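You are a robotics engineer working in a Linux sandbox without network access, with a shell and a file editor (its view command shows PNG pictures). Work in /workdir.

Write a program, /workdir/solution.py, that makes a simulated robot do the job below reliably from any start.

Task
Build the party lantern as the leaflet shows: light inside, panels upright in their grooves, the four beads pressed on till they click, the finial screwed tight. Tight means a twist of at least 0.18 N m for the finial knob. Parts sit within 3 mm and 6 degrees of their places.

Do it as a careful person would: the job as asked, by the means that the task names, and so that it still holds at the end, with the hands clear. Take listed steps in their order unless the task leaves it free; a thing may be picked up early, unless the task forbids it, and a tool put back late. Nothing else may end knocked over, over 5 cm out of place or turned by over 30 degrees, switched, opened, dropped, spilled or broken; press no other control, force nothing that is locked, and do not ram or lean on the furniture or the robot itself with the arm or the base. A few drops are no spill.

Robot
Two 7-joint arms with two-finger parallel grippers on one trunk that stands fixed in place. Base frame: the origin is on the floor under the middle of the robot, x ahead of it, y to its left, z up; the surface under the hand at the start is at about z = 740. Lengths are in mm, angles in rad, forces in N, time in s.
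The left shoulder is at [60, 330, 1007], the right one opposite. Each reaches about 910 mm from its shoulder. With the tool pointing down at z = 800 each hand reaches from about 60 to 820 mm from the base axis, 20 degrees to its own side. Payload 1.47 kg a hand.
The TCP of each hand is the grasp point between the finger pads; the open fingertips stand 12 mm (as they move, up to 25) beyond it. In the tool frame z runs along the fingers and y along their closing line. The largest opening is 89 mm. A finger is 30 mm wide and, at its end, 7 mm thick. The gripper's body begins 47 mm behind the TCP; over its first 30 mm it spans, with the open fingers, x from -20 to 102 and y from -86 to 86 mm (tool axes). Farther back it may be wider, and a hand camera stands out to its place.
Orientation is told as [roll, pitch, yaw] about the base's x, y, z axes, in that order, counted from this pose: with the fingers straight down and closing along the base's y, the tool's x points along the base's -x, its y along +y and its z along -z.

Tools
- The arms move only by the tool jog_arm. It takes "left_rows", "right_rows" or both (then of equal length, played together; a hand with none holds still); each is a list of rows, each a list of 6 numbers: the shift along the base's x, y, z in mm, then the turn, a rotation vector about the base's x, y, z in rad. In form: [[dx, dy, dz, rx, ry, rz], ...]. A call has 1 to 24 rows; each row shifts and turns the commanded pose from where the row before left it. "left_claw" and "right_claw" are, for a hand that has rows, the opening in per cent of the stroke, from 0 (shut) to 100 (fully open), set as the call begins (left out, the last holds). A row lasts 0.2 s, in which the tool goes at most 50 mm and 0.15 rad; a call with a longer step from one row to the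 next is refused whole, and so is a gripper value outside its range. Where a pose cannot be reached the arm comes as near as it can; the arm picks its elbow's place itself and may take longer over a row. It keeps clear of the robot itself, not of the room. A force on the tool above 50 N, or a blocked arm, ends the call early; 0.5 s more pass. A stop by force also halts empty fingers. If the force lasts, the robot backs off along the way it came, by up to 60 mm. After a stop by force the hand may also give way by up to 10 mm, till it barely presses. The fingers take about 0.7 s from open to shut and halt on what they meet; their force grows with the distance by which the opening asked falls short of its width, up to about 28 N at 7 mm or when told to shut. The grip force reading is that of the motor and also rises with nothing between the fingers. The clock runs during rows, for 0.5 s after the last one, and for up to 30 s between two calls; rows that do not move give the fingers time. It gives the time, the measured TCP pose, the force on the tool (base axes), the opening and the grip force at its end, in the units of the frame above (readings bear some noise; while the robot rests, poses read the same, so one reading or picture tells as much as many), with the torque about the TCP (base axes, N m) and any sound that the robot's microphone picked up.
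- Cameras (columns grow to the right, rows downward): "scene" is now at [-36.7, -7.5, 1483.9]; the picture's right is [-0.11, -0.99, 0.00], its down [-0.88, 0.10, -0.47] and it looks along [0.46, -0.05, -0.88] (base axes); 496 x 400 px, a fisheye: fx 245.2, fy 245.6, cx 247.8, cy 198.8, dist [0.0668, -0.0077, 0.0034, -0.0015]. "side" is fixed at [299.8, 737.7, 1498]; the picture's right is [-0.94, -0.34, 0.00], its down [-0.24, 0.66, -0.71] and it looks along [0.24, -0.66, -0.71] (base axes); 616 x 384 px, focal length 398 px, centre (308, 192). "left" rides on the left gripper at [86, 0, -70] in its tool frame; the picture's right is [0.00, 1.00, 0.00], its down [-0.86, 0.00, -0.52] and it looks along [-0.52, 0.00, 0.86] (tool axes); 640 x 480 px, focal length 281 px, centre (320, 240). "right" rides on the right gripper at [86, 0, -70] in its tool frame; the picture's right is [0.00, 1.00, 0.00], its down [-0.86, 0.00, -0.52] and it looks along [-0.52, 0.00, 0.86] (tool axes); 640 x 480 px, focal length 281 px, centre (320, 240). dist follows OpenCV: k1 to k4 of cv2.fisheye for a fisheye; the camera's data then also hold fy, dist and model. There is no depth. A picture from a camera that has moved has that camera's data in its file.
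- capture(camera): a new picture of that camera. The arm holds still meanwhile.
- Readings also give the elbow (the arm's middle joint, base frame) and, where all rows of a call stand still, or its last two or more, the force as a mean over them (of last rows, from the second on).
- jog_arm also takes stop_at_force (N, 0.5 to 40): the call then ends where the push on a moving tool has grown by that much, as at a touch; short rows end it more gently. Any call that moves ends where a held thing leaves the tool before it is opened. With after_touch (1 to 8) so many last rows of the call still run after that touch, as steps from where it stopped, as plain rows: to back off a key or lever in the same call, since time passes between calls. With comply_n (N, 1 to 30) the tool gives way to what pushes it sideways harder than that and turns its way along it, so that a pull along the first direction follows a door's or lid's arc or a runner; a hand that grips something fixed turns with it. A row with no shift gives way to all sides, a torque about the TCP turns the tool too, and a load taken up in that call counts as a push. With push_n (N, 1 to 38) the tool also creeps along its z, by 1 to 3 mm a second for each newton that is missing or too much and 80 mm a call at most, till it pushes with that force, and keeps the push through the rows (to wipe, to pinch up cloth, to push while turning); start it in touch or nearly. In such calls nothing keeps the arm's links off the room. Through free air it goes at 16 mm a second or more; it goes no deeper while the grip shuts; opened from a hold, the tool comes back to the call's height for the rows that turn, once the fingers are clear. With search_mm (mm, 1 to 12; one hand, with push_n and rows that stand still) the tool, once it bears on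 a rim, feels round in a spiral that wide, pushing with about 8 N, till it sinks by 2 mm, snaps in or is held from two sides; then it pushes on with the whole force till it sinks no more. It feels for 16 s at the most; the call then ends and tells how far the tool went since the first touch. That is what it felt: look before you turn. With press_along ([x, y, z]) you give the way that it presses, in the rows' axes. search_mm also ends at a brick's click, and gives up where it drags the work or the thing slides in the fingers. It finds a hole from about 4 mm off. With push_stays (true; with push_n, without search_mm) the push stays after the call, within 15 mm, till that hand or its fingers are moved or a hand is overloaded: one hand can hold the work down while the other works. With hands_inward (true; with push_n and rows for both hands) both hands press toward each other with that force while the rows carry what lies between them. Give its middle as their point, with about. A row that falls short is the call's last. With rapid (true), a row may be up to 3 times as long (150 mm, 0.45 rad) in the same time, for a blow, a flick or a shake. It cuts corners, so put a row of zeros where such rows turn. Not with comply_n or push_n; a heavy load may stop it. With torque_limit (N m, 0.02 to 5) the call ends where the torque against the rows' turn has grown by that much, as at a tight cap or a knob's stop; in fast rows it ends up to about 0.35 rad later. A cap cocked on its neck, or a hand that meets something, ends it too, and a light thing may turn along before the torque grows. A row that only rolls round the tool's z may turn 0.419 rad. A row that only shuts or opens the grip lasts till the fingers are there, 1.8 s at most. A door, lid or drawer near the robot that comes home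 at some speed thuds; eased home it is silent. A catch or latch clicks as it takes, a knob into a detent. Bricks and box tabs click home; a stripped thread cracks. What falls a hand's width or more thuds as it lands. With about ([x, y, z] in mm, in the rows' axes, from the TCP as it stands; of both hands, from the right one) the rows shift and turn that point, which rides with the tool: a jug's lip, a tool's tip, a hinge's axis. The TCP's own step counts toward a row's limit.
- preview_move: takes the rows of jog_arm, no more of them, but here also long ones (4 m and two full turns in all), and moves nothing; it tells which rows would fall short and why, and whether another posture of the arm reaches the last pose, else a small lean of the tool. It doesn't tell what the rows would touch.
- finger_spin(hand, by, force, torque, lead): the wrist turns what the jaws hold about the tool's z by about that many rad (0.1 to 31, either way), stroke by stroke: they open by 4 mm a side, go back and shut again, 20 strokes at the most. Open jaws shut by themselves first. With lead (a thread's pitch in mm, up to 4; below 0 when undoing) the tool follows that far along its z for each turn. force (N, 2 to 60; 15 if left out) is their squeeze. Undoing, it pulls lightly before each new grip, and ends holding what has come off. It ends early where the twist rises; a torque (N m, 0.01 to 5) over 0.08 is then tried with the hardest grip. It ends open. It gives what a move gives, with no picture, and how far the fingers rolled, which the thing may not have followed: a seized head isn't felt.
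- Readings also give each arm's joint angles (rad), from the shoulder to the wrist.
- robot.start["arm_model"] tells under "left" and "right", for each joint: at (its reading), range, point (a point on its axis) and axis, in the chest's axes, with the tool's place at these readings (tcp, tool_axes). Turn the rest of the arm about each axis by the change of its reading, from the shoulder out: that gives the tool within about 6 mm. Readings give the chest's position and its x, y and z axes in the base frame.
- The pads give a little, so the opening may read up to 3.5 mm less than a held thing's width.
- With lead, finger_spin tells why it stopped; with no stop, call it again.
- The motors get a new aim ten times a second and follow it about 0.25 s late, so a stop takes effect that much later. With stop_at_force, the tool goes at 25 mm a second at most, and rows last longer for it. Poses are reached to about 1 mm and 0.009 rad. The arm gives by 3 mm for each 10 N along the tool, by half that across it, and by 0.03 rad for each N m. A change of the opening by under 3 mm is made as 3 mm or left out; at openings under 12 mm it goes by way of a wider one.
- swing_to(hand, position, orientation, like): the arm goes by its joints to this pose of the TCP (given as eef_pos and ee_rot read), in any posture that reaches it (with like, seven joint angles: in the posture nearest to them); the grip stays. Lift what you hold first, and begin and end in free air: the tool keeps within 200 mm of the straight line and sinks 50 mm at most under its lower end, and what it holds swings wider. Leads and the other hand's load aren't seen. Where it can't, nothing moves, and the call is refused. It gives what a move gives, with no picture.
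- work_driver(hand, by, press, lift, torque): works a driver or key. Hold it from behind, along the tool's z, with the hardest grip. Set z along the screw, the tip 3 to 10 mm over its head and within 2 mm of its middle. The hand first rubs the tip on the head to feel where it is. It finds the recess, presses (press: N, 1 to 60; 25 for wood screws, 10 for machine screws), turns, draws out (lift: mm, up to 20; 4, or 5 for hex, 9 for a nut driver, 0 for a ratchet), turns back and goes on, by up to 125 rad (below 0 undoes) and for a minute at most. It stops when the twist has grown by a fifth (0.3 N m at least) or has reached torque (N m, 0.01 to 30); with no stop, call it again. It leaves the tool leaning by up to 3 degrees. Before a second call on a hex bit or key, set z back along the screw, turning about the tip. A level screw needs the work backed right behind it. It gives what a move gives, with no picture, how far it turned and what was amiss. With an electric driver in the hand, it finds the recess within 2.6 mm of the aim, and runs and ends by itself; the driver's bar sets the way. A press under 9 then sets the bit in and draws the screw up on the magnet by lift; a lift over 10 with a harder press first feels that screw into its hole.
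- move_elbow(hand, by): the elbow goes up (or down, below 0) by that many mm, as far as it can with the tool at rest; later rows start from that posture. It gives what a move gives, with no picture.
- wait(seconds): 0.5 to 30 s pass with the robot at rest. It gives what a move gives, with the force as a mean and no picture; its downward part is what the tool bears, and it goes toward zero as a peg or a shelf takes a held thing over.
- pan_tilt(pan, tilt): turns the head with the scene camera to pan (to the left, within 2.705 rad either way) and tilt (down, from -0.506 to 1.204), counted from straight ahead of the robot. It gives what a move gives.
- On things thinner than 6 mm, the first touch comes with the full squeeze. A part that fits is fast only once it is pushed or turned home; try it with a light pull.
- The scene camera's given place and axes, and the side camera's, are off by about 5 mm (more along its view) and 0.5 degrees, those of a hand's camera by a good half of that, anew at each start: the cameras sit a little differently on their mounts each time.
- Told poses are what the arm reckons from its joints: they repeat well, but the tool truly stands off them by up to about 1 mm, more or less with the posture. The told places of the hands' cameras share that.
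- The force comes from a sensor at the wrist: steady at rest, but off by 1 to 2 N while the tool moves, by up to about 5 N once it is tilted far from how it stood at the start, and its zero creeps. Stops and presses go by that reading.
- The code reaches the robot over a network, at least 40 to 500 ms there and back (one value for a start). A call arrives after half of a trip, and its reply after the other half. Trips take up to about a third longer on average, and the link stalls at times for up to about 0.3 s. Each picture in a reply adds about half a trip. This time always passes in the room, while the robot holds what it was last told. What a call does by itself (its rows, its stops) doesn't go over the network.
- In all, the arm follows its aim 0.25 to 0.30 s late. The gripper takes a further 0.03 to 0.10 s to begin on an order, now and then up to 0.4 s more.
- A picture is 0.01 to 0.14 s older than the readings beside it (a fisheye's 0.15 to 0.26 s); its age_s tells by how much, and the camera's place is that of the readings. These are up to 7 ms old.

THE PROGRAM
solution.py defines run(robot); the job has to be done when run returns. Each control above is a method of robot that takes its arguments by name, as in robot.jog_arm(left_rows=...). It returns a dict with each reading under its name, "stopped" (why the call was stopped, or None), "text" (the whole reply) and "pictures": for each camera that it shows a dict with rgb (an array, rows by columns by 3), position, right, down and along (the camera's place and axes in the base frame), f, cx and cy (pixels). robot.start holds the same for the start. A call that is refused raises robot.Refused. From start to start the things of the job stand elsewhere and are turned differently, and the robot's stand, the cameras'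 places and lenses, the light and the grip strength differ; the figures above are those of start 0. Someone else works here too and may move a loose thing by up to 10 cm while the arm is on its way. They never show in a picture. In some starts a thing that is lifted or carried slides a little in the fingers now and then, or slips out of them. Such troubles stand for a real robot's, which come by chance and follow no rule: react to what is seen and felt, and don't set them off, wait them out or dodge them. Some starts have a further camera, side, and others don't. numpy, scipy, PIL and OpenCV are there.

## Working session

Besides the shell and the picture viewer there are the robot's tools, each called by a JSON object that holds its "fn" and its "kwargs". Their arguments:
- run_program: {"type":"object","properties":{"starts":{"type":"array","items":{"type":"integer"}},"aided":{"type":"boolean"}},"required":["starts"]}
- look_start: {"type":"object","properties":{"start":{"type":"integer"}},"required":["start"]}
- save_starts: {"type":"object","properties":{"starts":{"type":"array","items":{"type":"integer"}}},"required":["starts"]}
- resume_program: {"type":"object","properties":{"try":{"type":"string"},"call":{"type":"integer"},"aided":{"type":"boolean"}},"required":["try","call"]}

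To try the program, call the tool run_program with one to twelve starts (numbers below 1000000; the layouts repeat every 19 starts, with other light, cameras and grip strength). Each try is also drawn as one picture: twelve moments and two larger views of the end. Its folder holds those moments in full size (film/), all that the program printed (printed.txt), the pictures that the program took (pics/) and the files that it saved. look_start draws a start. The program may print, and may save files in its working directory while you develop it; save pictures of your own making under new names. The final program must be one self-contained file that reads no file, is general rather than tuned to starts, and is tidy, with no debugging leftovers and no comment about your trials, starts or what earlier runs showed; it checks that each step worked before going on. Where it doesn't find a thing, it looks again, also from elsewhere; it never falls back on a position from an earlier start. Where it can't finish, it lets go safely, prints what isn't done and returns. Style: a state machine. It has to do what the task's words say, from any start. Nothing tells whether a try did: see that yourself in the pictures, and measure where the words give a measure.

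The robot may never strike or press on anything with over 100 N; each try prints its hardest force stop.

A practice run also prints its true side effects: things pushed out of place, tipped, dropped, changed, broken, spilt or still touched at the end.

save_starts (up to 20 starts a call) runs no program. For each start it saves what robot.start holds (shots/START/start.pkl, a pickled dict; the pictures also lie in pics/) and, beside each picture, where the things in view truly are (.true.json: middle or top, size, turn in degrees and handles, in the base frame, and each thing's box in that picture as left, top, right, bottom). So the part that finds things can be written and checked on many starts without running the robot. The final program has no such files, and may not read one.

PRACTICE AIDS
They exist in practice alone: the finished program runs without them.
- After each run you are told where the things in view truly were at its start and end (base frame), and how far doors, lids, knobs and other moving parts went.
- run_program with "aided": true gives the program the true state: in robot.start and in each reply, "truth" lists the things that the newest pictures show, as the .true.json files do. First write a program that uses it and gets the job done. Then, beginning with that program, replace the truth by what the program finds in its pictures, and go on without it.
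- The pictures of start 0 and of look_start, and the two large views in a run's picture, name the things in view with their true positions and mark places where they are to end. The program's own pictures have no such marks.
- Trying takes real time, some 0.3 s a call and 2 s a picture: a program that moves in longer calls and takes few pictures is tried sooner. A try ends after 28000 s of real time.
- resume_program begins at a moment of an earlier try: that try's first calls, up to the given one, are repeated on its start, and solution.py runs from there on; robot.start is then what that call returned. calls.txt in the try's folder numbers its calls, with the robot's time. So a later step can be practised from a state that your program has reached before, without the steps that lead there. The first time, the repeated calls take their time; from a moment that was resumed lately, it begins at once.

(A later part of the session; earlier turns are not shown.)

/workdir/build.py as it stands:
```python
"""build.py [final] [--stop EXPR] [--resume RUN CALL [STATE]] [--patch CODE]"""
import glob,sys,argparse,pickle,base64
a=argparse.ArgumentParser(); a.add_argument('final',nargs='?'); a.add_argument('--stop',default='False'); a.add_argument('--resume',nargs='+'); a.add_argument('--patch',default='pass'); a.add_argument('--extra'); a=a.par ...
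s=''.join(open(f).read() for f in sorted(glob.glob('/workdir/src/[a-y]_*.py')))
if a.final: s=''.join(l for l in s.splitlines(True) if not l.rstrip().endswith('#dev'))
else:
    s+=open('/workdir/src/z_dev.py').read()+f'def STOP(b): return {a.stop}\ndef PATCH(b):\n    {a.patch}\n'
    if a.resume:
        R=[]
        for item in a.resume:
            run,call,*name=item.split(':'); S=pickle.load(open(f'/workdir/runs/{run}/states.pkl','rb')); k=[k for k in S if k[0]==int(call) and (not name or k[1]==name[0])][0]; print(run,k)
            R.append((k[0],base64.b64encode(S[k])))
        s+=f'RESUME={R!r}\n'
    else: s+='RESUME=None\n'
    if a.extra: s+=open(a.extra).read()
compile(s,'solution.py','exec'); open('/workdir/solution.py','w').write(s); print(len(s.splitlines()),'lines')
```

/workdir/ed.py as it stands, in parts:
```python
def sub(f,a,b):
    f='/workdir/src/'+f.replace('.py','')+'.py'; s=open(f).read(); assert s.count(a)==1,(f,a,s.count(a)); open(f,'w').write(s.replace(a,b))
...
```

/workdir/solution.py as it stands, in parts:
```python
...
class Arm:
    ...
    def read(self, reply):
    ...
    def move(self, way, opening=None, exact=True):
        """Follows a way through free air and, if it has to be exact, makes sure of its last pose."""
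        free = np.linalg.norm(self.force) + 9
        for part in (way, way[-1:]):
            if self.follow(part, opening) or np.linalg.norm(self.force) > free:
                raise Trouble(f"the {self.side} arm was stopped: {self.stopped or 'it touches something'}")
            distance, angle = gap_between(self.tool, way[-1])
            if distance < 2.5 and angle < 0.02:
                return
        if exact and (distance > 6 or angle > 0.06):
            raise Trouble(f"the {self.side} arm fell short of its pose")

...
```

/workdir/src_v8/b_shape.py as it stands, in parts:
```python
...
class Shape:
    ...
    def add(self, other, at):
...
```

```bash
cd /workdir && python3 - <<'E'
from ed import *
sub('e_arm','for part in (way, way[-1:]):','for part in (way, way[-1:], way[-1:]):')
E
awk 'length>120 && !/#dev/' src/[a-h]_*.py; python3 build.py && python3 t_run.py 2>&1 | tail -2; python3 build.py final && grep -nE "note\(|mark\(|#dev|open\(|truth|pickle" solution.py; python3 - <<'E'
import ast,re
s=open('/workdir/solution.py').read(); t=ast.parse(s)
names=set()
for n in ast.walk(t):
    if isinstance(n,(ast.FunctionDef,ast.ClassDef)): names.add(n.name)
    if isinstance(n,ast.Name) and isinstance(n.ctx,ast.Store) and n.id.isupper(): names.add(n.id)
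    if isinstance(n,ast.Attribute) and isinstance(n.ctx,ast.Store): names.add(n.attr)
print([x for x in names if len(re.findall(r'\b'+x+r'\b',s))<2])
E
cat src/b_shape.py; sed -n '1,/^class Evidence/p' src/d_picture.py
```

```text
2524 lines
== measure call 0 clock 0 real 1 cpu 2 light 17 tries 0

2418 lines
[]


# ------------------------------------------------------------------ shapes

TONES = ("red", "green", "gold", "brown", "white", "paper", "dark", "gleam")
CORNERS = ((1, 1), (-1, 1), (-1, -1), (1, -1))


def box(x, y, z):
    return [(i, j, k) for i in x for j in y for k in z]


def square(half, z, centre=(0, 0)):
    return [(centre[0] + i * half, centre[1] + j * half, z) for i, j in CORNERS]


def circle(radius, z, centre=(0, 0), sides=24):
    return [(centre[0] + radius * math.cos(a), centre[1] + radius * math.sin(a), z)
            for a in np.arange(sides) * FULL / sides]


def turned(profile, centre=(0, 0), sides=24):
    return [point for radius, z in profile for point in circle(radius, z, centre, sides)]


def spaced(a, b, spacing):
    count = max(1, round(np.linalg.norm(b - a) / spacing))
    return a + (np.arange(count)[:, None] + 0.5) / count * (b - a)


class Shape:
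    """Convex solids, and sample points on those of their edges that a picture can show."""

    def __init__(self, spacing=2.0):
        self.spacing = spacing
        self.hulls, self.planes, self.tones = [], [], []
        self.edges = np.zeros((0, 14))      # point, tangent, two face normals, tone, is a rim
        self.wire = np.zeros((0, 3))        # points on all edges, for clearances

    def edge(self, a, b, first, second, tone, rim, keep):
        rest = np.r_[unit(b - a), first, second, TONES.index(tone), rim]
        rows = [np.r_[point, rest] for point in spaced(a, b, self.spacing) if keep(point)]
        self.edges = np.vstack([self.edges, *rows])

    def solid(self, points, tone, keep=lambda point: True):
        """Adds the convex hull of the points; keep(point) tells which of its edges show."""
        hull = ConvexHull(np.asarray(points, float))
        self.hulls.append(hull.points[hull.vertices])
        self.planes.append(np.unique(hull.equations.round(5), axis=0))
        self.tones.append(tone)
        wire = [self.wire, self.hulls[-1]]
        for face, others in enumerate(hull.neighbors):
            for corner, other in enumerate(others):
                first, second = hull.equations[face, :3], hull.equations[other, :3]
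                if other > face and first @ second < 0.99999:
                    a, b = hull.points[np.delete(hull.simplices[face], corner)]
                    wire.append(spaced(a, b, 2 * self.spacing))
                    if keep:
                        self.edge(a, b, first, second, tone, False, keep)
        self.wire = np.vstack(wire)
        return self

    def rim(self, loop, face, tone, keep=lambda point: True):
        """Adds the rim of a face: anticlockwise about its normal for a hole, else clockwise."""
        loop = np.asarray(loop, float)
        for a, b in zip(loop, np.roll(loop, -1, axis=0)):
            self.edge(a, b, face, unit(np.cross(face, b - a)), tone, True, keep)
        return self

    def add(self, other, at):
        axes = at[:3, :3]
        self.hulls += [apply(at, hull) for hull in other.hulls]
        for planes in other.planes:
            normals = planes[:, :3] @ axes.T
            self.planes.append(np.c_[normals, planes[:, 3] - normals @ at[:3, 3]])
        self.tones += other.tones
        vectors = (other.edges[:, 3:12].reshape(-1, 3) @ axes.T).reshape(-1, 9)
        self.edges = np.vstack([self.edges, np.c_[apply(at, other.edges[:, :3]), vectors, other.edges[:, 12:]]])
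        self.wire = np.vstack([self.wire, apply(at, other.wire)])
        return self

    def finish(self):
        corners = np.vstack(self.hulls)
        self.corners = corners[ConvexHull(corners).vertices]
        self.low, self.high = corners.min(0), corners.max(0)
        self.middle = (self.low + self.high) / 2
        self.balls = [(h.mean(0), np.linalg.norm(h - h.mean(0), axis=1).max()) for h in self.hulls]
        self.wire = self.wire[np.unique(np.round(self.wire / 2), axis=0, return_index=True)[1]]
        return self

    def bottom(self, at):
        """The height of its lowest point in this pose."""
        return float(apply(at, self.corners)[:, 2].min())

    def nudged(self, at, step):
        """Its pose, shifted by step[:3] and turned about its middle by step[3:]."""
        return nudged(at @ pose(self.middle), step) @ pose(-self.middle)

    def hides(self, eye, points):
        """Which of the points lie behind this shape as seen from the eye (own frame)."""
        hidden = np.zeros(len(points), bool)
        rays = points - eye
        squares = (rays * rays).sum(1)
        for planes, (centre, radius) in zip(self.planes, self.balls):
            along = np.clip(rays @ (centre - eye) / squares, 0, 1)
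            near = np.linalg.norm(eye + along[:, None] * rays - centre, axis=1) < radius
            near = np.flatnonzero(near & ~hidden)
            if len(near):
                rate = rays[near] @ planes[:, :3].T
                rate[np.abs(rate) < 1e-9] = 1e-9
                hit = -(planes[:, :3] @ eye + planes[:, 3]) / rate
                enter = np.where(rate < 0, hit, 0).max(1)
                leave = np.where(rate > 0, hit, 1).min(1)
                hidden[near] = enter < leave
        return hidden

    def distance(self, points, limit):
        """How near the points (own frame) come at the least, up to limit; below 0 inside."""
        points = points[((points > self.low - limit) & (points < self.high + limit)).all(1)]
        if not len(points):
            return limit
        return min(limit, min((points @ p[:, :3].T + p[:, 3]).max(1).min() for p in self.planes))


def joined(bodies):
    """One shape made of (shape, pose) pairs."""
    whole = Shape()
    for shape, at in bodies:
        whole.add(shape, at)
    return whole.finish()


def clearance(shape, at, other, there, limit):
    """The room between two shapes, up to limit."""
    to_other = inverse(there) @ at
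    corners = apply(to_other, shape.corners)
    if (corners.min(0) > other.high + limit).any() or (corners.max(0) < other.low - limit).any():
        return limit
    return min(other.distance(apply(to_other, shape.wire), limit),
               shape.distance(apply(inverse(to_other), other.wire), limit))


# ------------------------------------------------------------------ pictures

def tones_of(rgb):
    """How well each colour fits each of TONES, from 0 to 1, along a new first axis."""
    red, green, blue = (rgb[..., k] + 6.0 for k in range(3))
    a, b = np.log(red / green), np.log(green / blue)
    pale = ramp(a + b, 0.56, 0.4) * ramp(a, -0.15, -0.05)
    return np.stack([
        ramp(a, 0.6, 0.9) * ramp(a - b, 0.2, 0.5),
        ramp(a, 0.0, -0.3),
        np.maximum(ramp(b, 0.62, 0.92) * ramp(a, 0.85, 0.62), ramp(green, 252, 260) * ramp(b, 0.22, 0.42)),
        ramp(a - b, 0.04, 0.2) * ramp(a, 1.0, 0.75) * ramp(a, 0.15, 0.28) * ramp(green, 150, 120),
        pale * ramp(green, 85, 125),
        pale * ramp(green, 40, 60) * ramp(green, 235, 210),
        ramp(red, 125, 85) * ramp(np.abs(a) + np.abs(b), 0.6, 0.35),
        np.ones_like(a)])       # a gleaming face mirrors any colour


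class Picture:
    """A hand camera's picture with the tool's pose and the fingers' opening at that moment."""

    def __init__(self, shot, tool, mount, opening):
        self.rgb = np.asarray(shot["rgb"], np.float32)
        self.focal = float(shot["f"])
        self.centre = np.array([shot["cx"], shot["cy"]], float) - 0.5
        self.size = np.array(self.rgb.shape[1::-1])
        self.tool, self.mount, self.opening = tool, mount, opening
        self._tones = None

    @property
    def camera(self):
        return self.tool @ self.mount

    @property
    def tones(self):
        """The maps of TONES, each widened by a pixel."""
        if self._tones is None:
            maps = tones_of(cv2.GaussianBlur(self.rgb, (0, 0), 0.9))
            self._tones = np.array([cv2.dilate(m, np.ones((3, 3))) for m in maps], np.float16)
        return self._tones

    def pixels(self, local):
        """The pixels of points given in the camera's frame."""
        return self.centre + self.focal * local[..., :2] / np.maximum(local[..., 2:], 1.0)

    def shows(self, pixels, margin=3):
        return ((pixels >= margin) & (pixels <= self.size - 1 - margin)).all(-1)

    def burnt_out(self, pixels):
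        columns, rows = np.clip(pixels, 0, self.size - 1).round().astype(int).T
        return self.rgb[rows, columns, :2].min(1) > 248

    def hand(self):
        """The parts of the hand that are in the camera's view."""
        return [*hand_bodies(self.tool, self.opening)[:4], (CUFF, self.tool)]


def visible_edges(picture, shape, at, others):
    """The edge samples of the shape that the picture should show, with pixels and outward normals."""
    to_camera = inverse(picture.camera) @ at
    eye = inverse(to_camera)[:3, 3]
    edges = shape.edges
    view = eye - edges[:, :3]
    view /= np.linalg.norm(view, axis=1, keepdims=True)
    first, second = (view * edges[:, 6:9]).sum(1), (view * edges[:, 9:12]).sum(1)
    rim = edges[:, 13] > 0
    edges = edges[np.where(rim, first > 0.15, first * second < 0)]
    rim = edges[:, 13:] > 0
    local = apply(to_camera, edges[:, :3])
    pixels = picture.pixels(local)
    outward = np.where(rim, edges[:, 9:12], edges[:, 6:9] + edges[:, 9:12])
    tangents = picture.pixels(apply(to_camera, edges[:, :3] + 0.1 * edges[:, 3:6])) - pixels
    lengths = np.linalg.norm(tangents, axis=1)
    normals = tangents[:, ::-1] * (1, -1) / (lengths[:, None] + 1e-9)
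    side = picture.pixels(apply(to_camera, edges[:, :3] + 0.1 * outward)) - pixels
    normals *= np.sign((normals * side).sum(1))[:, None]
    good = picture.shows(pixels) & (local[:, 2] > 20) & (lengths * local[:, 2] > 0.02 * picture.focal)
    good &= ~(picture.burnt_out(pixels + 3 * normals) & picture.burnt_out(pixels - 3 * normals))
    lifted = edges[:, :3] + 0.3 * np.where(rim, edges[:, 6:9], outward)
    good[good] = ~shape.hides(eye, lifted[good])
    for other, there in others:
        if good.any():
            to_other = inverse(there) @ at
            good[good] = ~other.hides(apply(to_other, eye), apply(to_other, edges[good, :3]))
    chosen = np.flatnonzero(good)
    cells = np.round(pixels[chosen] / 2).astype(int) @ (1, 4096)
    chosen = chosen[np.unique(cells, return_index=True)[1]]
    return edges[chosen], pixels[chosen], normals[chosen]


def edge_profiles(picture, edges, pixels, normals, reach):
    """Steps along each edge's normal, with the colour's slope there and how clear an edge it is (0 to 1)."""
    steps = np.arange(-reach - 3, reach + 3.1, 0.5)
    profile = 0
    for side in (-1.0, 0.0, 1.0):
        spots = (pixels[:, None] + steps[None, :, None] * normals[:, None]
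                 + side * (normals[:, ::-1] * (1, -1))[:, None]).astype(np.float32)
        profile = profile + cv2.remap(picture.rgb, spots[..., 0], spots[..., 1], cv2.INTER_LINEAR,
                                      borderMode=cv2.BORDER_REPLICATE) / 3
    tone = tones_of(profile)[edges[:, 12].astype(int), np.arange(len(edges))]

    def mean(values, shifts):
        return sum(values[:, 5 + k:len(steps) - 5 + k] for k in shifts) / len(shifts)

    inside, outside = mean(tone, (-2, -3, -4, -5)), mean(tone, (2, 3, 4, 5))
    before, after = mean(profile, (-1, -2)), mean(profile, (1, 2))
    slope = np.linalg.norm((after - before) * (0.55, 0.75, 0.37), axis=2)
    contrast = np.linalg.norm(np.log((after + 12) / (before + 12)), axis=2)
    clear = (0.15 + 0.85 * inside) * contrast / (contrast + 0.25) * (0.55 + 0.45 * (inside - outside))
    peak = np.zeros_like(slope, bool)
    peak[:, 1:-1] = (slope[:, 1:-1] >= slope[:, :-2]) & (slope[:, 1:-1] > slope[:, 2:])
    return steps[5:-5], slope, clear * peak


def find_edges(picture, edges, pixels, normals, reach):
    """Seeks each edge along its normal; gives how far off it lies and how clear it is."""
    places, slope, clear = edge_profiles(picture, edges, pixels, normals, reach)
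    rows = np.arange(len(edges))
    best = (clear * np.exp(-0.5 * (places / reach) ** 2)).argmax(1).clip(1, len(places) - 2)
    left, top, right = (slope[rows, best + k] for k in (-1, 0, 1))
    fine = 0.25 * (left - right) / np.minimum(left - 2 * top + right, -1e-6)
    return places[best] + fine.clip(-0.25, 0.25), clear[rows, best]


def level_scores(picture, shape, at, others, poses):
    """For each of many poses near at, how well the edges that run across the picture show there."""
    edges, pixels, normals = visible_edges(picture, shape, at, others)
    level = np.flatnonzero(np.abs(normals[:, 1]) > 0.8)
    if len(level) < 4:
        return np.zeros(len(poses))
    edges, pixels, normals = (item[level[::len(level) // 30 + 1]] for item in (edges, pixels, normals))
    places, _, clear = edge_profiles(picture, edges, pixels, normals, 110)
    clear = cv2.dilate(np.float32(ramp(clear, 0.02, 0.2)), np.ones((1, 5)))
    views = inverse(picture.camera) @ poses
    local = np.einsum("nij,mj->nmi", views[:, :3, :3], edges[:, :3]) + views[:, None, :3, 3]
    steps = 2 * (((picture.pixels(local) - pixels) * normals).sum(2) - places[0])
    return clear[np.arange(len(edges)), steps.round().astype(int).clip(0, len(places) - 1)].mean(1)


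class Match:
    """The edges of one shape as they were found in one picture."""

    def __init__(self, picture, shape, at, others, reach):
        edges, pixels, self.normals = visible_edges(picture, shape, at, others)
        self.picture, self.points = picture, edges[:, :3]
        self.off, clear = np.zeros((2, 0))
        if len(edges):
            self.off, clear = find_edges(picture, edges, pixels, self.normals, reach)
        self.found = pixels + self.off[:, None] * self.normals
        self.weights = ramp(clear, 0.04, 0.3)

    def misses(self, to_camera):
        return ((self.picture.pixels(apply(to_camera, self.points)) - self.found) * self.normals).sum(1)


def solve(misses, weights, start, spread, scale, rounds=3):
    """Robust least squares for parameters that are expected within spread of zero."""
    values = np.array(start, float)
    probes = np.diag(np.minimum(spread, 1.0) * 1e-3)
    for _ in range(rounds):
        now = misses(values)
        slopes = np.array([(misses(values + p) - now) / p.sum() for p in probes]).T * spread
        firm = weights / (1 + (now / scale) ** 2)
        normal = slopes.T @ (slopes * firm[:, None]) + np.eye(len(values))
        values = values - spread * np.linalg.solve(normal, slopes.T @ (firm * now) + values / spread)
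    return values


def support_of(misses, weights):
    """The share of the edge samples that were found where they belong."""
    return float((ramp(np.abs(misses), 1.4, 0.5) * ramp(weights, 0, 0.3)).sum() / (len(misses) + 3))


class Fit:
    """A shape's pose fitted to pictures.

    spread tells how far each of its three shifts and three turns (in axes, about its
    middle) may be from the guess; others are the bodies that may hide it.
    """

    def __init__(self, shape, guess, pictures, spread, others=(), axes=np.eye(3), reaches=(8, 5, 3, 2)):
        spread = np.r_[spread, 0.2]         # the last: how much too large things look, in pixels
        values = np.zeros(7)
        start, back = guess @ pose(shape.middle), pose(-shape.middle)
        views = [inverse(picture.camera) for picture in pictures]

        def placed(v):
            return nudged(start, v, axes) @ back

        def misses(v):
            at = placed(v)
            return np.concatenate([m.misses(view @ at) for m, view in zip(matches, views)]) + v[6]

        for reach in reaches:
            matches = [Match(p, shape, placed(values), [*others, *p.hand()], reach) for p in pictures]
            weights = np.concatenate([m.weights for m in matches])
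            values = solve(misses, weights, values, spread, 0.3 * reach)
        self.pose, self.count = placed(values), len(weights)
        self.support = support_of(misses(values), weights)
        level = np.concatenate([np.abs(m.normals[:, 1]) > 0.6 for m in matches])
        self.level_support = support_of(misses(values)[level], 0.3 * weights[level])   # clear edges across the picture


def calibrate(pictures, base):
    """Fits the camera's mount to the open fingers and to views of the base from several sides.

    The pictures get the new mount.  Gives the base's pose and the least support of any picture.
    """
    told = pictures[0].mount
    spread = np.array([4, 4, 6, 0.008, 0.008, 0.008, 6, 6, 0.7, 0.001, 0.001, 0.05, 0.2])
    values = np.zeros(len(spread))
    sights = [(picture, BASE.shape, None) for picture in pictures]
    sights += [(picture, FINGER, at) for picture in pictures for at in finger_poses(picture.tool, picture.opening)]

    def adopt(v):
        for picture in pictures:
            picture.mount = nudged(told, v, told[:3, :3])
        return [nudged(base, v[6:]) if at is None else at for _, _, at in sights]

    def misses(v):
        return [m.misses(inverse(m.picture.camera) @ at) + v[12] for m, at in zip(matches, adopt(v))]

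    for used, reaches in ((sights[:len(pictures)], (18, 14, 10, 6, 4)), (sights, (9, 7, 5, 4, 3, 2, 2))):
        for reach in reaches:
            matches = [Match(picture, shape, at, [] if shape is FINGER else picture.hand(), reach)
                       for (picture, shape, _), at in zip(used, adopt(values))]
            weights = np.concatenate([m.weights for m in matches])
            values = solve(lambda v: np.concatenate(misses(v)), weights, values, spread, 0.3 * reach, 2)
    supports = [support_of(miss, m.weights) for miss, m in zip(misses(values), matches)]
    return nudged(base, values[6:]), min(supports[:len(pictures)] + [np.mean(supports[len(pictures):])])


def outlines(picture, to_camera, shape):
    """For each of the shape's solids: its outline in the picture, the depth beyond which it hides, and its tone."""
    solids = [(apply(to_camera, hull), np.max if np.ptp(hull[:, 2]) <= PLATE else np.mean, tone)
              for hull, tone in zip(shape.hulls, shape.tones)]
    return [(cv2.convexHull(picture.pixels(local).round().astype(np.int32)), float(depth(local[:, 2])), tone)
            for local, depth, tone in solids if local[:, 2].min() > 5]


class Evidence:
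```

```bash
cd /workdir && rm -rf src_v9 && cp -r src src_v9 && python3 build.py final && cp solution.py final_v9.py && md5sum solution.py && df -h /workdir | tail -1
```

```text
2418 lines
fa9de15afda537f32c92ff490ddb5eb3  solution.py
/dev/vda        252G  3.2G   78G   4% /
```

{"fn": "run_program", "kwargs": {"starts": [100,101,102,103,104,105,106,107,108,109,110,111]}}

```text
start 100: the program ran to its end; ended at 908 s after 491 calls; force stops 0; side effects: none; picture: runs/026_start100/film.png
truly, at the start (base frame, mm): lantern base middle [440.0, -50.0, 822.0], turned -90.0 degrees; battery light middle [224.0, -388.0, 768.0], turned 93.0 degrees; lantern post middle [310.0, 105.0, 804.0], turned -90.0 degrees; lantern post middle [370.0, 105.0, 804.0], turned -90.0 degrees; lantern post middle [430.0, 105.0, 804.0], turned -90.0 degrees; lantern post middle [490.0, 105.0, 804.0], turned -90.0 degrees; blossom panel middle [309.0, 235.0, 799.0], turned -90.0 degrees; blossom panel middle [369.0, 235.0, 799.0], turned -90.0 degrees; blossom panel middle [429.0, 235.0, 799.0], turned -90.0 degrees; blossom panel middle [489.0, 235.0, 799.0], turned -90.0 degrees; top frame middle [478.0, -235.0, 755.0], turned -90.0 degrees; large roof middle [313.0, -245.0, 804.0], turned -90.0 degrees; small roof middle [699.0, -380.0, 753.0], turned 103.0 degrees; corner bead middle [395.0, 145.0, 759.0], turned 70.0 degrees; corner bead middle [227.0, 234.0, 750.0], turned -151.0 degrees; corner bead middle [266.0, 171.0, 759.0], turned -4.0 degrees
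truly, at the end (base frame, mm): lantern base middle [441.0, -52.0, 822.0], turned -88.0 degrees; battery light middle [441.0, -51.0, 792.0], turned -163.0 degrees; lantern post middle [498.0, -105.0, 816.0], turned -88.0 degrees; lantern post middle [384.0, 2.0, 816.0], turned -88.0 degrees; lantern post middle [387.0, -108.0, 816.0], turned -88.0 degrees; lantern post middle [494.0, 5.0, 816.0], turned -88.0 degrees; blossom panel middle [443.0, -107.0, 819.0], turned 2.0 degrees; blossom panel middle [386.0, -53.0, 819.0], turned 92.0 degrees; blossom panel middle [439.0, 4.0, 819.0], turned 2.0 degrees; blossom panel middle [497.0, -49.0, 819.0], turned 92.0 degrees; top frame middle [441.0, -51.0, 877.0], turned 2.0 degrees; large roof middle [441.0, -51.0, 930.0], turned -90.0 degrees; small roof middle [442.0, -51.0, 964.0], turned -179.0 degrees; corner bead middle [494.0, 5.0, 894.0], turned 75.0 degrees; corner bead middle [498.0, -105.0, 894.0], turned 103.0 degrees; corner bead middle [388.0, -108.0, 894.0], turned -30.0 degrees
The lantern is built.

start 101: the program ran to its end; ended at 1070 s after 512 calls; force stops 0; side effects: none; picture: runs/026_start101/film.png
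truly, at the start (base frame, mm): lantern base middle [542.0, 35.0, 822.0], turned 178.0 degrees; battery light middle [414.0, -312.0, 772.0], turned -164.0 degrees; lantern post middle [418.0, 207.0, 804.0], turned -90.0 degrees; lantern post middle [478.0, 207.0, 804.0], turned -90.0 degrees; lantern post middle [538.0, 207.0, 804.0], turned -90.0 degrees; lantern post middle [598.0, 207.0, 804.0], turned -90.0 degrees; blossom panel middle [417.0, 337.0, 799.0], turned -90.0 degrees; blossom panel middle [477.0, 337.0, 799.0], turned -90.0 degrees; blossom panel middle [537.0, 337.0, 799.0], turned -90.0 degrees; blossom panel middle [597.0, 337.0, 799.0], turned -90.0 degrees; top frame middle [584.0, -133.0, 755.0], turned -90.0 degrees; large roof middle [379.0, -130.0, 804.0], turned -90.0 degrees; small roof middle [625.0, -303.0, 762.0], turned 40.0 degrees; corner bead middle [333.0, 157.0, 749.0], turned 90.0 degrees; corner bead middle [437.0, 125.0, 759.0], turned -179.0 degrees; corner bead middle [490.0, 247.0, 759.0], turned -1.0 degrees
truly, at the end (base frame, mm): lantern base middle [542.0, 34.0, 822.0], turned 178.0 degrees; lantern post middle [594.0, -23.0, 816.0], turned -93.0 degrees; lantern post middle [489.0, 92.0, 816.0], turned -3.0 degrees; lantern post middle [484.0, -18.0, 816.0], turned 178.0 degrees; lantern post middle [599.0, 87.0, 816.0], turned -3.0 degrees; blossom panel middle [540.0, -21.0, 819.0], turned -2.0 degrees; blossom panel middle [486.0, 37.0, 819.0], turned 87.0 degrees; blossom panel middle [544.0, 90.0, 819.0], turned -2.0 degrees; blossom panel middle [597.0, 33.0, 819.0], turned 88.0 degrees; top frame middle [541.0, 35.0, 877.0], turned -3.0 degrees; large roof middle [541.0, 35.0, 930.0], turned -94.0 degrees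; small roof middle [541.0, 34.0, 964.0], turned 87.0 degrees; corner bead middle [594.0, -23.0, 894.0], turned -64.0 degrees; corner bead middle [599.0, 87.0, 894.0], turned -16.0 degrees; corner bead middle [484.0, -18.0, 894.0], turned -68.0 degrees; finial knob middle [541.0, 35.0, 995.0], turned 128.0 degrees
grasp: the top frame has left the fingers
The lantern is built.

start 102: the program ran to its end; ended at 1036 s after 521 calls; force stops 0; side effects: none; picture: runs/026_start102/film.png
truly, at the start (base frame, mm): lantern base middle [440.0, -50.0, 822.0], turned -90.0 degrees; battery light middle [244.0, -383.0, 772.0], turned 25.0 degrees; lantern post middle [310.0, 105.0, 804.0], turned -90.0 degrees; lantern post middle [370.0, 105.0, 804.0], turned -90.0 degrees; lantern post middle [430.0, 105.0, 804.0], turned -90.0 degrees; lantern post middle [490.0, 105.0, 804.0], turned -90.0 degrees; blossom panel middle [309.0, 235.0, 799.0], turned -90.0 degrees; blossom panel middle [369.0, 235.0, 799.0], turned -90.0 degrees; blossom panel middle [429.0, 235.0, 799.0], turned -90.0 degrees; blossom panel middle [489.0, 235.0, 799.0], turned -90.0 degrees; top frame middle [499.0, -222.0, 755.0], turned 85.0 degrees; large roof middle [310.0, -265.0, 804.0], turned 171.0 degrees; small roof middle [550.0, -372.0, 762.0], turned -103.0 degrees; corner bead middle [275.0, 161.0, 759.0], turned -14.0 degrees; corner bead middle [229.0, 162.0, 750.0], turned 112.0 degrees; corner bead middle [266.0, 100.0, 759.0], turned 98.0 degrees
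truly, at the end (base frame, mm): lantern base middle [440.0, -50.0, 822.0], turned -90.0 degrees; battery light middle [440.0, -50.0, 792.0], turned 120.0 degrees; lantern post middle [495.0, -105.0, 816.0], turned -91.0 degrees; lantern post middle [386.0, 5.0, 816.0], turned -90.0 degrees; lantern post middle [385.0, -105.0, 816.0], turned -90.0 degrees; lantern post middle [496.0, 5.0, 816.0], turned -89.0 degrees; blossom panel middle [441.0, -106.0, 819.0], turned 0.0 degrees; blossom panel middle [386.0, -50.0, 819.0], turned 90.0 degrees; blossom panel middle [441.0, 5.0, 819.0], turned 0.0 degrees; blossom panel middle [496.0, -50.0, 819.0], turned 90.0 degrees; top frame middle [441.0, -50.0, 877.0], turned 180.0 degrees; large roof middle [441.0, -50.0, 930.0], turned 179.0 degrees; small roof middle [441.0, -50.0, 964.0], turned -91.0 degrees; corner bead middle [495.0, 5.0, 894.0], turned 17.0 degrees; corner bead middle [495.0, -105.0, 894.0], turned 22.0 degrees; corner bead middle [385.0, 5.0, 894.0], turned 98.0 degrees
carry: the right arm was stopped: stopped in row 4 (right hand): the held thing left the tool; the commanded pose is now the measured one
carry: the right arm was stopped: stopped in row 16 (right hand): the held thing left the tool; the commanded pose is now the measured one
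The lantern is built.

start 103: the program ran to its end; ended at 878 s after 450 calls; force stops 0; side effects: none; picture: runs/026_start103/film.png
truly, at the start (base frame, mm): lantern base middle [389.0, -23.0, 822.0], turned 7.0 degrees; battery light middle [418.0, -406.0, 769.0], turned 7.0 degrees; lantern post middle [296.0, 143.0, 804.0], turned -91.0 degrees; lantern post middle [356.0, 143.0, 804.0], turned -91.0 degrees; lantern post middle [416.0, 142.0, 804.0], turned -91.0 degrees; lantern post middle [476.0, 141.0, 804.0], turned -91.0 degrees; blossom panel middle [296.0, 273.0, 799.0], turned -91.0 degrees; blossom panel middle [356.0, 273.0, 799.0], turned -91.0 degrees; blossom panel middle [416.0, 272.0, 799.0], turned -91.0 degrees; blossom panel middle [476.0, 271.0, 799.0], turned -91.0 degrees; top frame middle [459.0, -199.0, 755.0], turned -91.0 degrees; large roof middle [294.0, -207.0, 804.0], turned -91.0 degrees; small roof middle [624.0, -334.0, 753.0], turned -62.0 degrees; corner bead middle [367.0, 104.0, 759.0], turned 55.0 degrees; corner bead middle [274.0, -100.0, 759.0], turned 16.0 degrees; corner bead middle [237.0, 159.0, 759.0], turned 56.0 degrees
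truly, at the end (base frame, mm): lantern base middle [387.0, -22.0, 822.0], turned 8.0 degrees; battery light middle [387.0, -22.0, 792.0], turned -163.0 degrees; lantern post middle [339.0, -84.0, 816.0], turned -83.0 degrees; lantern post middle [325.0, 25.0, 816.0], turned -81.0 degrees; lantern post middle [435.0, 39.0, 816.0], turned -83.0 degrees; lantern post middle [449.0, -70.0, 816.0], turned -83.0 degrees; blossom panel middle [333.0, -29.0, 819.0], turned 97.0 degrees; blossom panel middle [380.0, 32.0, 819.0], turned 7.0 degrees; blossom panel middle [442.0, -16.0, 819.0], turned 97.0 degrees; blossom panel middle [394.0, -77.0, 819.0], turned 7.0 degrees; top frame middle [387.0, -23.0, 877.0], turned 97.0 degrees; large roof middle [387.0, -23.0, 930.0], turned -85.0 degrees; small roof middle [387.0, -23.0, 964.0], turned 5.0 degrees; corner bead middle [325.0, 25.0, 894.0], turned 106.0 degrees; corner bead middle [340.0, -84.0, 894.0], turned -12.0 degrees; corner bead middle [449.0, -70.0, 894.0], turned 56.0 degrees
The lantern is built.

start 104: the program ran to its end; ended at 950 s after 440 calls; force stops 0; side effects: none; picture: runs/026_start104/film.png
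truly, at the start (base frame, mm): lantern base middle [491.0, 2.0, 822.0], turned -90.0 degrees; battery light middle [381.0, -299.0, 772.0], turned -15.0 degrees; lantern post middle [361.0, 157.0, 804.0], turned -90.0 degrees; lantern post middle [421.0, 157.0, 804.0], turned -90.0 degrees; lantern post middle [481.0, 157.0, 804.0], turned -90.0 degrees; lantern post middle [541.0, 157.0, 804.0], turned -90.0 degrees; blossom panel middle [360.0, 287.0, 799.0], turned -90.0 degrees; blossom panel middle [420.0, 287.0, 799.0], turned -90.0 degrees; blossom panel middle [480.0, 287.0, 799.0], turned -90.0 degrees; blossom panel middle [540.0, 287.0, 799.0], turned -90.0 degrees; top frame middle [529.0, -183.0, 755.0], turned -90.0 degrees; large roof middle [364.0, -193.0, 804.0], turned -90.0 degrees; small roof middle [598.0, -337.0, 762.0], turned 84.0 degrees; corner bead middle [295.0, -80.0, 759.0], turned 63.0 degrees; corner bead middle [494.0, 203.0, 759.0], turned 170.0 degrees; corner bead middle [387.0, -100.0, 759.0], turned 142.0 degrees
truly, at the end (base frame, mm): lantern base middle [490.0, 2.0, 822.0], turned -89.0 degrees; battery light middle [490.0, 2.0, 792.0], turned 58.0 degrees; lantern post middle [546.0, -53.0, 816.0], turned -90.0 degrees; lantern post middle [434.0, 56.0, 816.0], turned -89.0 degrees; lantern post middle [435.0, -54.0, 816.0], turned -90.0 degrees; lantern post middle [544.0, 58.0, 816.0], turned -90.0 degrees; blossom panel middle [491.0, -53.0, 819.0], turned 1.0 degrees; blossom panel middle [435.0, 1.0, 819.0], turned 91.0 degrees; blossom panel middle [489.0, 57.0, 819.0], turned 1.0 degrees; blossom panel middle [546.0, 2.0, 819.0], turned 91.0 degrees; top frame middle [490.0, 2.0, 877.0], turned 0.0 degrees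; large roof middle [490.0, 2.0, 930.0], turned -91.0 degrees; small roof middle [490.0, 2.0, 964.0], turned 89.0 degrees; corner bead middle [546.0, -53.0, 894.0], turned 78.0 degrees; corner bead middle [544.0, 57.0, 894.0], turned 127.0 degrees; corner bead middle [434.0, 56.0, 894.0], turned 54.0 degrees
The lantern is built.

start 105: the program ran to its end; ended at 1026 s after 506 calls; force stops 0; side effects: none; picture: runs/026_start105/film.png
truly, at the start (base frame, mm): lantern base middle [640.0, 0.0, 822.0], turned -90.0 degrees; battery light middle [491.0, -346.0, 772.0], turned -95.0 degrees; lantern post middle [510.0, 155.0, 804.0], turned -90.0 degrees; lantern post middle [570.0, 155.0, 804.0], turned -90.0 degrees; lantern post middle [630.0, 155.0, 804.0], turned -90.0 degrees; lantern post middle [690.0, 155.0, 804.0], turned -90.0 degrees; blossom panel middle [509.0, 285.0, 799.0], turned -90.0 degrees; blossom panel middle [569.0, 285.0, 799.0], turned -90.0 degrees; blossom panel middle [629.0, 285.0, 799.0], turned -90.0 degrees; blossom panel middle [689.0, 285.0, 799.0], turned -90.0 degrees; top frame middle [656.0, -229.0, 755.0], turned -91.0 degrees; large roof middle [484.0, -187.0, 804.0], turned 85.0 degrees; small roof middle [738.0, -387.0, 761.0], turned -121.0 degrees; corner bead middle [461.0, 335.0, 759.0], turned 25.0 degrees; corner bead middle [460.0, 133.0, 759.0], turned 81.0 degrees; corner bead middle [429.0, -42.0, 749.0], turned 87.0 degrees
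truly, at the end (base frame, mm): lantern base middle [615.0, 24.0, 822.0], turned -89.0 degrees; battery light middle [616.0, 25.0, 792.0], turned -25.0 degrees; lantern post middle [561.0, -32.0, 816.0], turned -89.0 degrees; lantern post middle [559.0, 78.0, 816.0], turned -88.0 degrees; lantern post middle [672.0, -30.0, 816.0], turned 2.0 degrees; lantern post middle [669.0, 81.0, 816.0], turned -178.0 degrees; blossom panel middle [617.0, -32.0, 819.0], turned 1.0 degrees; blossom panel middle [560.0, 23.0, 819.0], turned 91.0 degrees; blossom panel middle [614.0, 80.0, 819.0], turned 2.0 degrees; blossom panel middle [670.0, 25.0, 819.0], turned 92.0 degrees; top frame middle [615.0, 25.0, 877.0], turned 1.0 degrees; large roof middle [615.0, 25.0, 930.0], turned 180.0 degrees; small roof middle [616.0, 25.0, 964.0], turned -1.0 degrees; corner bead middle [561.0, -32.0, 894.0], turned -20.0 degrees; corner bead middle [669.0, 81.0, 894.0], turned 94.0 degrees; corner bead middle [671.0, -29.0, 894.0], turned -40.0 degrees
The lantern is built.

start 106: the program ran to its end; ended at 1115 s after 468 calls; force stops 0; side effects: none; picture: runs/026_start106/film.png
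truly, at the start (base frame, mm): lantern base middle [494.0, 17.0, 822.0], turned -23.0 degrees; battery light middle [371.0, -299.0, 772.0], turned 2.0 degrees; lantern post middle [360.0, 155.0, 804.0], turned -90.0 degrees; lantern post middle [420.0, 155.0, 804.0], turned -90.0 degrees; lantern post middle [480.0, 155.0, 804.0], turned -90.0 degrees; lantern post middle [540.0, 155.0, 804.0], turned -90.0 degrees; blossom panel middle [359.0, 285.0, 799.0], turned -90.0 degrees; blossom panel middle [419.0, 285.0, 799.0], turned -90.0 degrees; blossom panel middle [479.0, 285.0, 799.0], turned -90.0 degrees; blossom panel middle [539.0, 285.0, 799.0], turned -90.0 degrees; top frame middle [525.0, -204.0, 755.0], turned -90.0 degrees; large roof middle [372.0, -187.0, 804.0], turned -90.0 degrees; small roof middle [679.0, -394.0, 753.0], turned 146.0 degrees; corner bead middle [276.0, -16.0, 750.0], turned 176.0 degrees; corner bead middle [311.0, 296.0, 759.0], turned -32.0 degrees; corner bead middle [326.0, 113.0, 759.0], turned -69.0 degrees
truly, at the end (base frame, mm): lantern base middle [493.0, 18.0, 822.0], turned -22.0 degrees; battery light middle [494.0, 17.0, 792.0], turned 41.0 degrees; lantern post middle [523.0, -54.0, 816.0], turned -24.0 degrees; lantern post middle [421.0, -12.0, 816.0], turned -23.0 degrees; lantern post middle [463.0, 90.0, 816.0], turned -111.0 degrees; lantern post middle [566.0, 48.0, 816.0], turned -23.0 degrees; blossom panel middle [472.0, -33.0, 819.0], turned -22.0 degrees; blossom panel middle [443.0, 39.0, 819.0], turned -112.0 degrees; blossom panel middle [515.0, 68.0, 819.0], turned 158.0 degrees; blossom panel middle [545.0, -3.0, 819.0], turned -112.0 degrees; top frame middle [493.0, 18.0, 877.0], turned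 -23.0 degrees; large roof middle [493.0, 18.0, 930.0], turned -114.0 degrees; small roof middle [492.0, 18.0, 964.0], turned 156.0 degrees; corner bead middle [463.0, 90.0, 894.0], turned -116.0 degrees; corner bead middle [421.0, -12.0, 894.0], turned -67.0 degrees; corner bead middle [565.0, 48.0, 894.0], turned -89.0 degrees
The lantern is built.

start 107: the program ran to its end; ended at 950 s after 450 calls; force stops 0; side effects: none; picture: runs/026_start107/film.png
truly, at the start (base frame, mm): lantern base middle [516.0, 133.0, 822.0], turned -77.0 degrees; battery light middle [325.0, -209.0, 768.0], turned -166.0 degrees; lantern post middle [410.0, 255.0, 804.0], turned -90.0 degrees; lantern post middle [470.0, 255.0, 804.0], turned -90.0 degrees; lantern post middle [530.0, 255.0, 804.0], turned -90.0 degrees; lantern post middle [590.0, 255.0, 804.0], turned -90.0 degrees; blossom panel middle [409.0, 385.0, 799.0], turned -90.0 degrees; blossom panel middle [469.0, 385.0, 799.0], turned -90.0 degrees; blossom panel middle [529.0, 385.0, 799.0], turned -90.0 degrees; blossom panel middle [589.0, 385.0, 799.0], turned -90.0 degrees; top frame middle [606.0, -63.0, 755.0], turned -170.0 degrees; large roof middle [413.0, -95.0, 804.0], turned -90.0 degrees; small roof middle [590.0, -293.0, 760.0], turned 17.0 degrees; corner bead middle [451.0, 474.0, 759.0], turned -144.0 degrees; corner bead middle [364.0, 209.0, 759.0], turned 23.0 degrees; corner bead middle [549.0, 294.0, 759.0], turned 17.0 degrees
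truly, at the end (base frame, mm): lantern base middle [572.0, 108.0, 822.0], turned -73.0 degrees; battery light middle [573.0, 108.0, 792.0], turned 119.0 degrees; lantern post middle [641.0, 71.0, 816.0], turned -74.0 degrees; lantern post middle [535.0, 40.0, 816.0], turned -74.0 degrees; lantern post middle [504.0, 145.0, 816.0], turned -73.0 degrees; lantern post middle [610.0, 176.0, 816.0], turned -74.0 degrees; blossom panel middle [588.0, 55.0, 819.0], turned 16.0 degrees; blossom panel middle [521.0, 93.0, 819.0], turned 106.0 degrees; blossom panel middle [558.0, 161.0, 819.0], turned 16.0 degrees; blossom panel middle [626.0, 123.0, 819.0], turned 106.0 degrees; top frame middle [573.0, 108.0, 877.0], turned -74.0 degrees; large roof middle [573.0, 108.0, 930.0], turned -75.0 degrees; small roof middle [574.0, 107.0, 964.0], turned 105.0 degrees; corner bead middle [504.0, 145.0, 894.0], turned 173.0 degrees; corner bead middle [535.0, 40.0, 894.0], turned 4.0 degrees; corner bead middle [609.0, 177.0, 894.0], turned -24.0 degrees
The lantern is built.

start 108: the program ran to its end; ended at 998 s after 480 calls; force stops 0; side effects: none; picture: runs/026_start108/film.png
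truly, at the start (base frame, mm): lantern base middle [513.0, 22.0, 822.0], turned 82.0 degrees; battery light middle [414.0, -345.0, 772.0], turned -93.0 degrees; lantern post middle [414.0, 165.0, 804.0], turned -89.0 degrees; lantern post middle [474.0, 167.0, 804.0], turned -89.0 degrees; lantern post middle [534.0, 168.0, 804.0], turned -89.0 degrees; lantern post middle [594.0, 169.0, 804.0], turned -89.0 degrees; blossom panel middle [411.0, 295.0, 799.0], turned -89.0 degrees; blossom panel middle [471.0, 296.0, 799.0], turned -89.0 degrees; blossom panel middle [531.0, 298.0, 799.0], turned -89.0 degrees; blossom panel middle [591.0, 299.0, 799.0], turned -89.0 degrees; top frame middle [589.0, -171.0, 755.0], turned -89.0 degrees; large roof middle [424.0, -184.0, 804.0], turned -89.0 degrees; small roof middle [663.0, -375.0, 761.0], turned 104.0 degrees; corner bead middle [379.0, 141.0, 759.0], turned -145.0 degrees; corner bead middle [330.0, -9.0, 750.0], turned 174.0 degrees; corner bead middle [361.0, 211.0, 759.0], turned -84.0 degrees
truly, at the end (base frame, mm): lantern base middle [513.0, 21.0, 822.0], turned 84.0 degrees; battery light middle [514.0, 22.0, 792.0], turned -35.0 degrees; lantern post middle [452.0, -27.0, 816.0], turned 173.0 degrees; lantern post middle [465.0, 83.0, 816.0], turned -5.0 degrees; lantern post middle [562.0, -40.0, 816.0], turned -97.0 degrees; lantern post middle [575.0, 70.0, 816.0], turned -7.0 degrees; blossom panel middle [507.0, -33.0, 819.0], turned -7.0 degrees; blossom panel middle [459.0, 27.0, 819.0], turned 83.0 degrees; blossom panel middle [520.0, 76.0, 819.0], turned 173.0 degrees; blossom panel middle [568.0, 16.0, 819.0], turned -97.0 degrees; top frame middle [513.0, 21.0, 877.0], turned -7.0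 degrees; large roof middle [513.0, 22.0, 930.0], turned -99.0 degrees; small roof middle [513.0, 22.0, 964.0], turned 171.0 degrees; corner bead middle [574.0, 70.0, 894.0], turned -143.0 degrees; corner bead middle [453.0, -27.0, 894.0], turned -125.0 degrees; corner bead middle [465.0, 82.0, 894.0], turned -82.0 degrees
carry: the right arm was stopped: stopped in row 15 (right hand): the held thing left the tool; the commanded pose is now the measured one
The lantern is built.

start 109: the program ran to its end; ended at 935 s after 479 calls; force stops 0; side effects: none; picture: runs/026_start109/film.png
truly, at the start (base frame, mm): lantern base middle [427.0, 26.0, 822.0], turned -90.0 degrees; battery light middle [328.0, -293.0, 772.0], turned 84.0 degrees; lantern post middle [295.0, 180.0, 804.0], turned -90.0 degrees; lantern post middle [355.0, 180.0, 804.0], turned -90.0 degrees; lantern post middle [415.0, 181.0, 804.0], turned -90.0 degrees; lantern post middle [475.0, 181.0, 804.0], turned -90.0 degrees; blossom panel middle [293.0, 310.0, 799.0], turned -90.0 degrees; blossom panel middle [353.0, 310.0, 799.0], turned -90.0 degrees; blossom panel middle [413.0, 311.0, 799.0], turned -90.0 degrees; blossom panel middle [473.0, 311.0, 799.0], turned -90.0 degrees; top frame middle [466.0, -159.0, 755.0], turned -90.0 degrees; large roof middle [301.0, -170.0, 804.0], turned -90.0 degrees; small roof middle [539.0, -340.0, 762.0], turned -81.0 degrees; corner bead middle [226.0, 327.0, 759.0], turned -12.0 degrees; corner bead middle [286.0, 23.0, 759.0], turned -176.0 degrees; corner bead middle [391.0, 143.0, 759.0], turned 165.0 degrees
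truly, at the end (base frame, mm): lantern base middle [427.0, 25.0, 822.0], turned -90.0 degrees; battery light middle [428.0, 25.0, 792.0], turned 141.0 degrees; lantern post middle [482.0, -30.0, 816.0], turned -91.0 degrees; lantern post middle [372.0, 80.0, 816.0], turned -88.0 degrees; lantern post middle [372.0, -30.0, 816.0], turned -89.0 degrees; lantern post middle [482.0, 80.0, 816.0], turned -91.0 degrees; blossom panel middle [427.0, -30.0, 819.0], turned 0.0 degrees; blossom panel middle [373.0, 25.0, 819.0], turned 90.0 degrees; blossom panel middle [427.0, 80.0, 819.0], turned 0.0 degrees; blossom panel middle [482.0, 25.0, 819.0], turned 91.0 degrees; top frame middle [427.0, 24.0, 877.0], turned 0.0 degrees; large roof middle [427.0, 24.0, 930.0], turned -92.0 degrees; small roof middle [427.0, 25.0, 964.0], turned -2.0 degrees; corner bead middle [482.0, -30.0, 894.0], turned -87.0 degrees; corner bead middle [372.0, 79.0, 894.0], turned 6.0 degrees; corner bead middle [482.0, 80.0, 894.0], turned 120.0 degrees
The lantern is built.

start 110: the program ran to its end; ended at 1031 s after 463 calls; force stops 0; side effects: none; picture: runs/026_start110/film.png
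truly, at the start (base frame, mm): lantern base middle [583.0, 10.0, 822.0], turned 87.0 degrees; battery light middle [571.0, -362.0, 772.0], turned -70.0 degrees; lantern post middle [465.0, 120.0, 804.0], turned -90.0 degrees; lantern post middle [525.0, 119.0, 804.0], turned -90.0 degrees; lantern post middle [585.0, 119.0, 804.0], turned -90.0 degrees; lantern post middle [645.0, 118.0, 804.0], turned -90.0 degrees; blossom panel middle [464.0, 250.0, 799.0], turned -90.0 degrees; blossom panel middle [524.0, 249.0, 799.0], turned -90.0 degrees; blossom panel middle [584.0, 249.0, 799.0], turned -90.0 degrees; blossom panel middle [644.0, 248.0, 799.0], turned -90.0 degrees; top frame middle [652.0, -208.0, 755.0], turned 172.0 degrees; large roof middle [465.0, -230.0, 804.0], turned -90.0 degrees; small roof middle [678.0, -369.0, 762.0], turned 21.0 degrees; corner bead middle [379.0, 150.0, 750.0], turned -34.0 degrees; corner bead middle [486.0, 322.0, 759.0], turned 2.0 degrees; corner bead middle [475.0, -77.0, 759.0], turned -179.0 degrees
truly, at the end (base frame, mm): lantern base middle [584.0, 9.0, 822.0], turned 86.0 degrees; battery light middle [584.0, 9.0, 792.0], turned -7.0 degrees; lantern post middle [635.0, -50.0, 816.0], turned -94.0 degrees; lantern post middle [532.0, 68.0, 816.0], turned -94.0 degrees; lantern post middle [525.0, -43.0, 816.0], turned 175.0 degrees; lantern post middle [642.0, 60.0, 816.0], turned -95.0 degrees; blossom panel middle [580.0, -47.0, 819.0], turned -4.0 degrees; blossom panel middle [529.0, 12.0, 819.0], turned 86.0 degrees; blossom panel middle [588.0, 64.0, 819.0], turned -4.0 degrees; blossom panel middle [639.0, 5.0, 819.0], turned 86.0 degrees; top frame middle [584.0, 9.0, 877.0], turned 176.0 degrees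; large roof middle [584.0, 9.0, 930.0], turned -96.0 degrees; small roof middle [585.0, 9.0, 964.0], turned 84.0 degrees; corner bead middle [642.0, 60.0, 894.0], turned -61.0 degrees; corner bead middle [533.0, 67.0, 894.0], turned 147.0 degrees; corner bead middle [635.0, -50.0, 894.0], turned 11.0 degrees
reach: the fingers met something beside the bead
The lantern is built.

start 111: the program ran to its end; ended at 1205 s after 501 calls; force stops 0; side effects: none; picture: runs/026_start111/film.png
truly, at the start (base frame, mm): lantern base middle [580.0, 83.0, 822.0], turned -92.0 degrees; battery light middle [397.0, -210.0, 772.0], turned 148.0 degrees; lantern post middle [455.0, 242.0, 804.0], turned -92.0 degrees; lantern post middle [515.0, 240.0, 804.0], turned -92.0 degrees; lantern post middle [575.0, 238.0, 804.0], turned -92.0 degrees; lantern post middle [635.0, 236.0, 804.0], turned -92.0 degrees; blossom panel middle [458.0, 372.0, 799.0], turned -92.0 degrees; blossom panel middle [518.0, 370.0, 799.0], turned -92.0 degrees; blossom panel middle [578.0, 368.0, 799.0], turned -92.0 degrees; blossom panel middle [638.0, 366.0, 799.0], turned -92.0 degrees; top frame middle [612.0, -103.0, 755.0], turned -92.0 degrees; large roof middle [447.0, -108.0, 804.0], turned -92.0 degrees; small roof middle [643.0, -309.0, 761.0], turned 152.0 degrees; corner bead middle [439.0, -13.0, 759.0], turned 122.0 degrees; corner bead middle [398.0, 82.0, 759.0], turned 63.0 degrees; corner bead middle [495.0, 189.0, 759.0], turned -43.0 degrees
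truly, at the end (base frame, mm): lantern base middle [580.0, 85.0, 822.0], turned -91.0 degrees; lantern post middle [634.0, 29.0, 816.0], turned -91.0 degrees; lantern post middle [525.0, 141.0, 816.0], turned -1.0 degrees; lantern post middle [524.0, 31.0, 816.0], turned 179.0 degrees; lantern post middle [636.0, 139.0, 816.0], turned -2.0 degrees; blossom panel middle [579.0, 30.0, 819.0], turned -1.0 degrees; blossom panel middle [525.0, 86.0, 819.0], turned 89.0 degrees; blossom panel middle [581.0, 140.0, 819.0], turned 179.0 degrees; blossom panel middle [635.0, 83.0, 819.0], turned -91.0 degrees; top frame middle [580.0, 85.0, 877.0], turned 88.0 degrees; large roof middle [580.0, 85.0, 930.0], turned -3.0 degrees; small roof middle [580.0, 84.0, 964.0], turned -92.0 degrees; corner bead middle [525.0, 141.0, 894.0], turned -151.0 degrees; corner bead middle [524.0, 31.0, 894.0], turned 65.0 degrees; corner bead middle [635.0, 139.0, 894.0], turned -55.0 degrees; corner bead middle [634.0, 29.0, 894.0], turned -119.0 degrees
carry: the right arm was stopped: stopped in row 8 (right hand): the held thing left the tool; the commanded pose is now the measured one
carry: the right arm was stopped: stopped in row 17 (right hand): the held thing left the tool; the commanded pose is now the measured one
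The lantern is built.
```

```bash
cd /workdir && ls runs/026_start100 runs/026_start100/film | head -40; tail -12 runs/026_start100/calls.txt | cut -c1-330; grep -c . runs/026_start100/calls.txt; grep -il "snap" runs/026_start100/*.txt
```

```text
runs/026_start100:
calls.txt
film
film.png
pics
printed.txt
solution.py

runs/026_start100/film:
00_0s.png
01_26s.png
02_92s.png
03_131s.png
04_163s.png
05_202s.png
06_258s.png
07_330s.png
08_409s.png
09_567s.png
10_704s.png
11_908s.png
480 746.9 s jog_arm
481 748.7 s jog_arm
482 812.7 s finger_spin
483 873.0 s finger_spin
484 897.4 s finger_spin
485 898.6 s jog_arm
486 900.6 s jog_arm
487 901.6 s jog_arm
488 902.6 s jog_arm
489 902.6 s capture
490 906.4 s jog_arm
491 907.6 s swing_to
491
```

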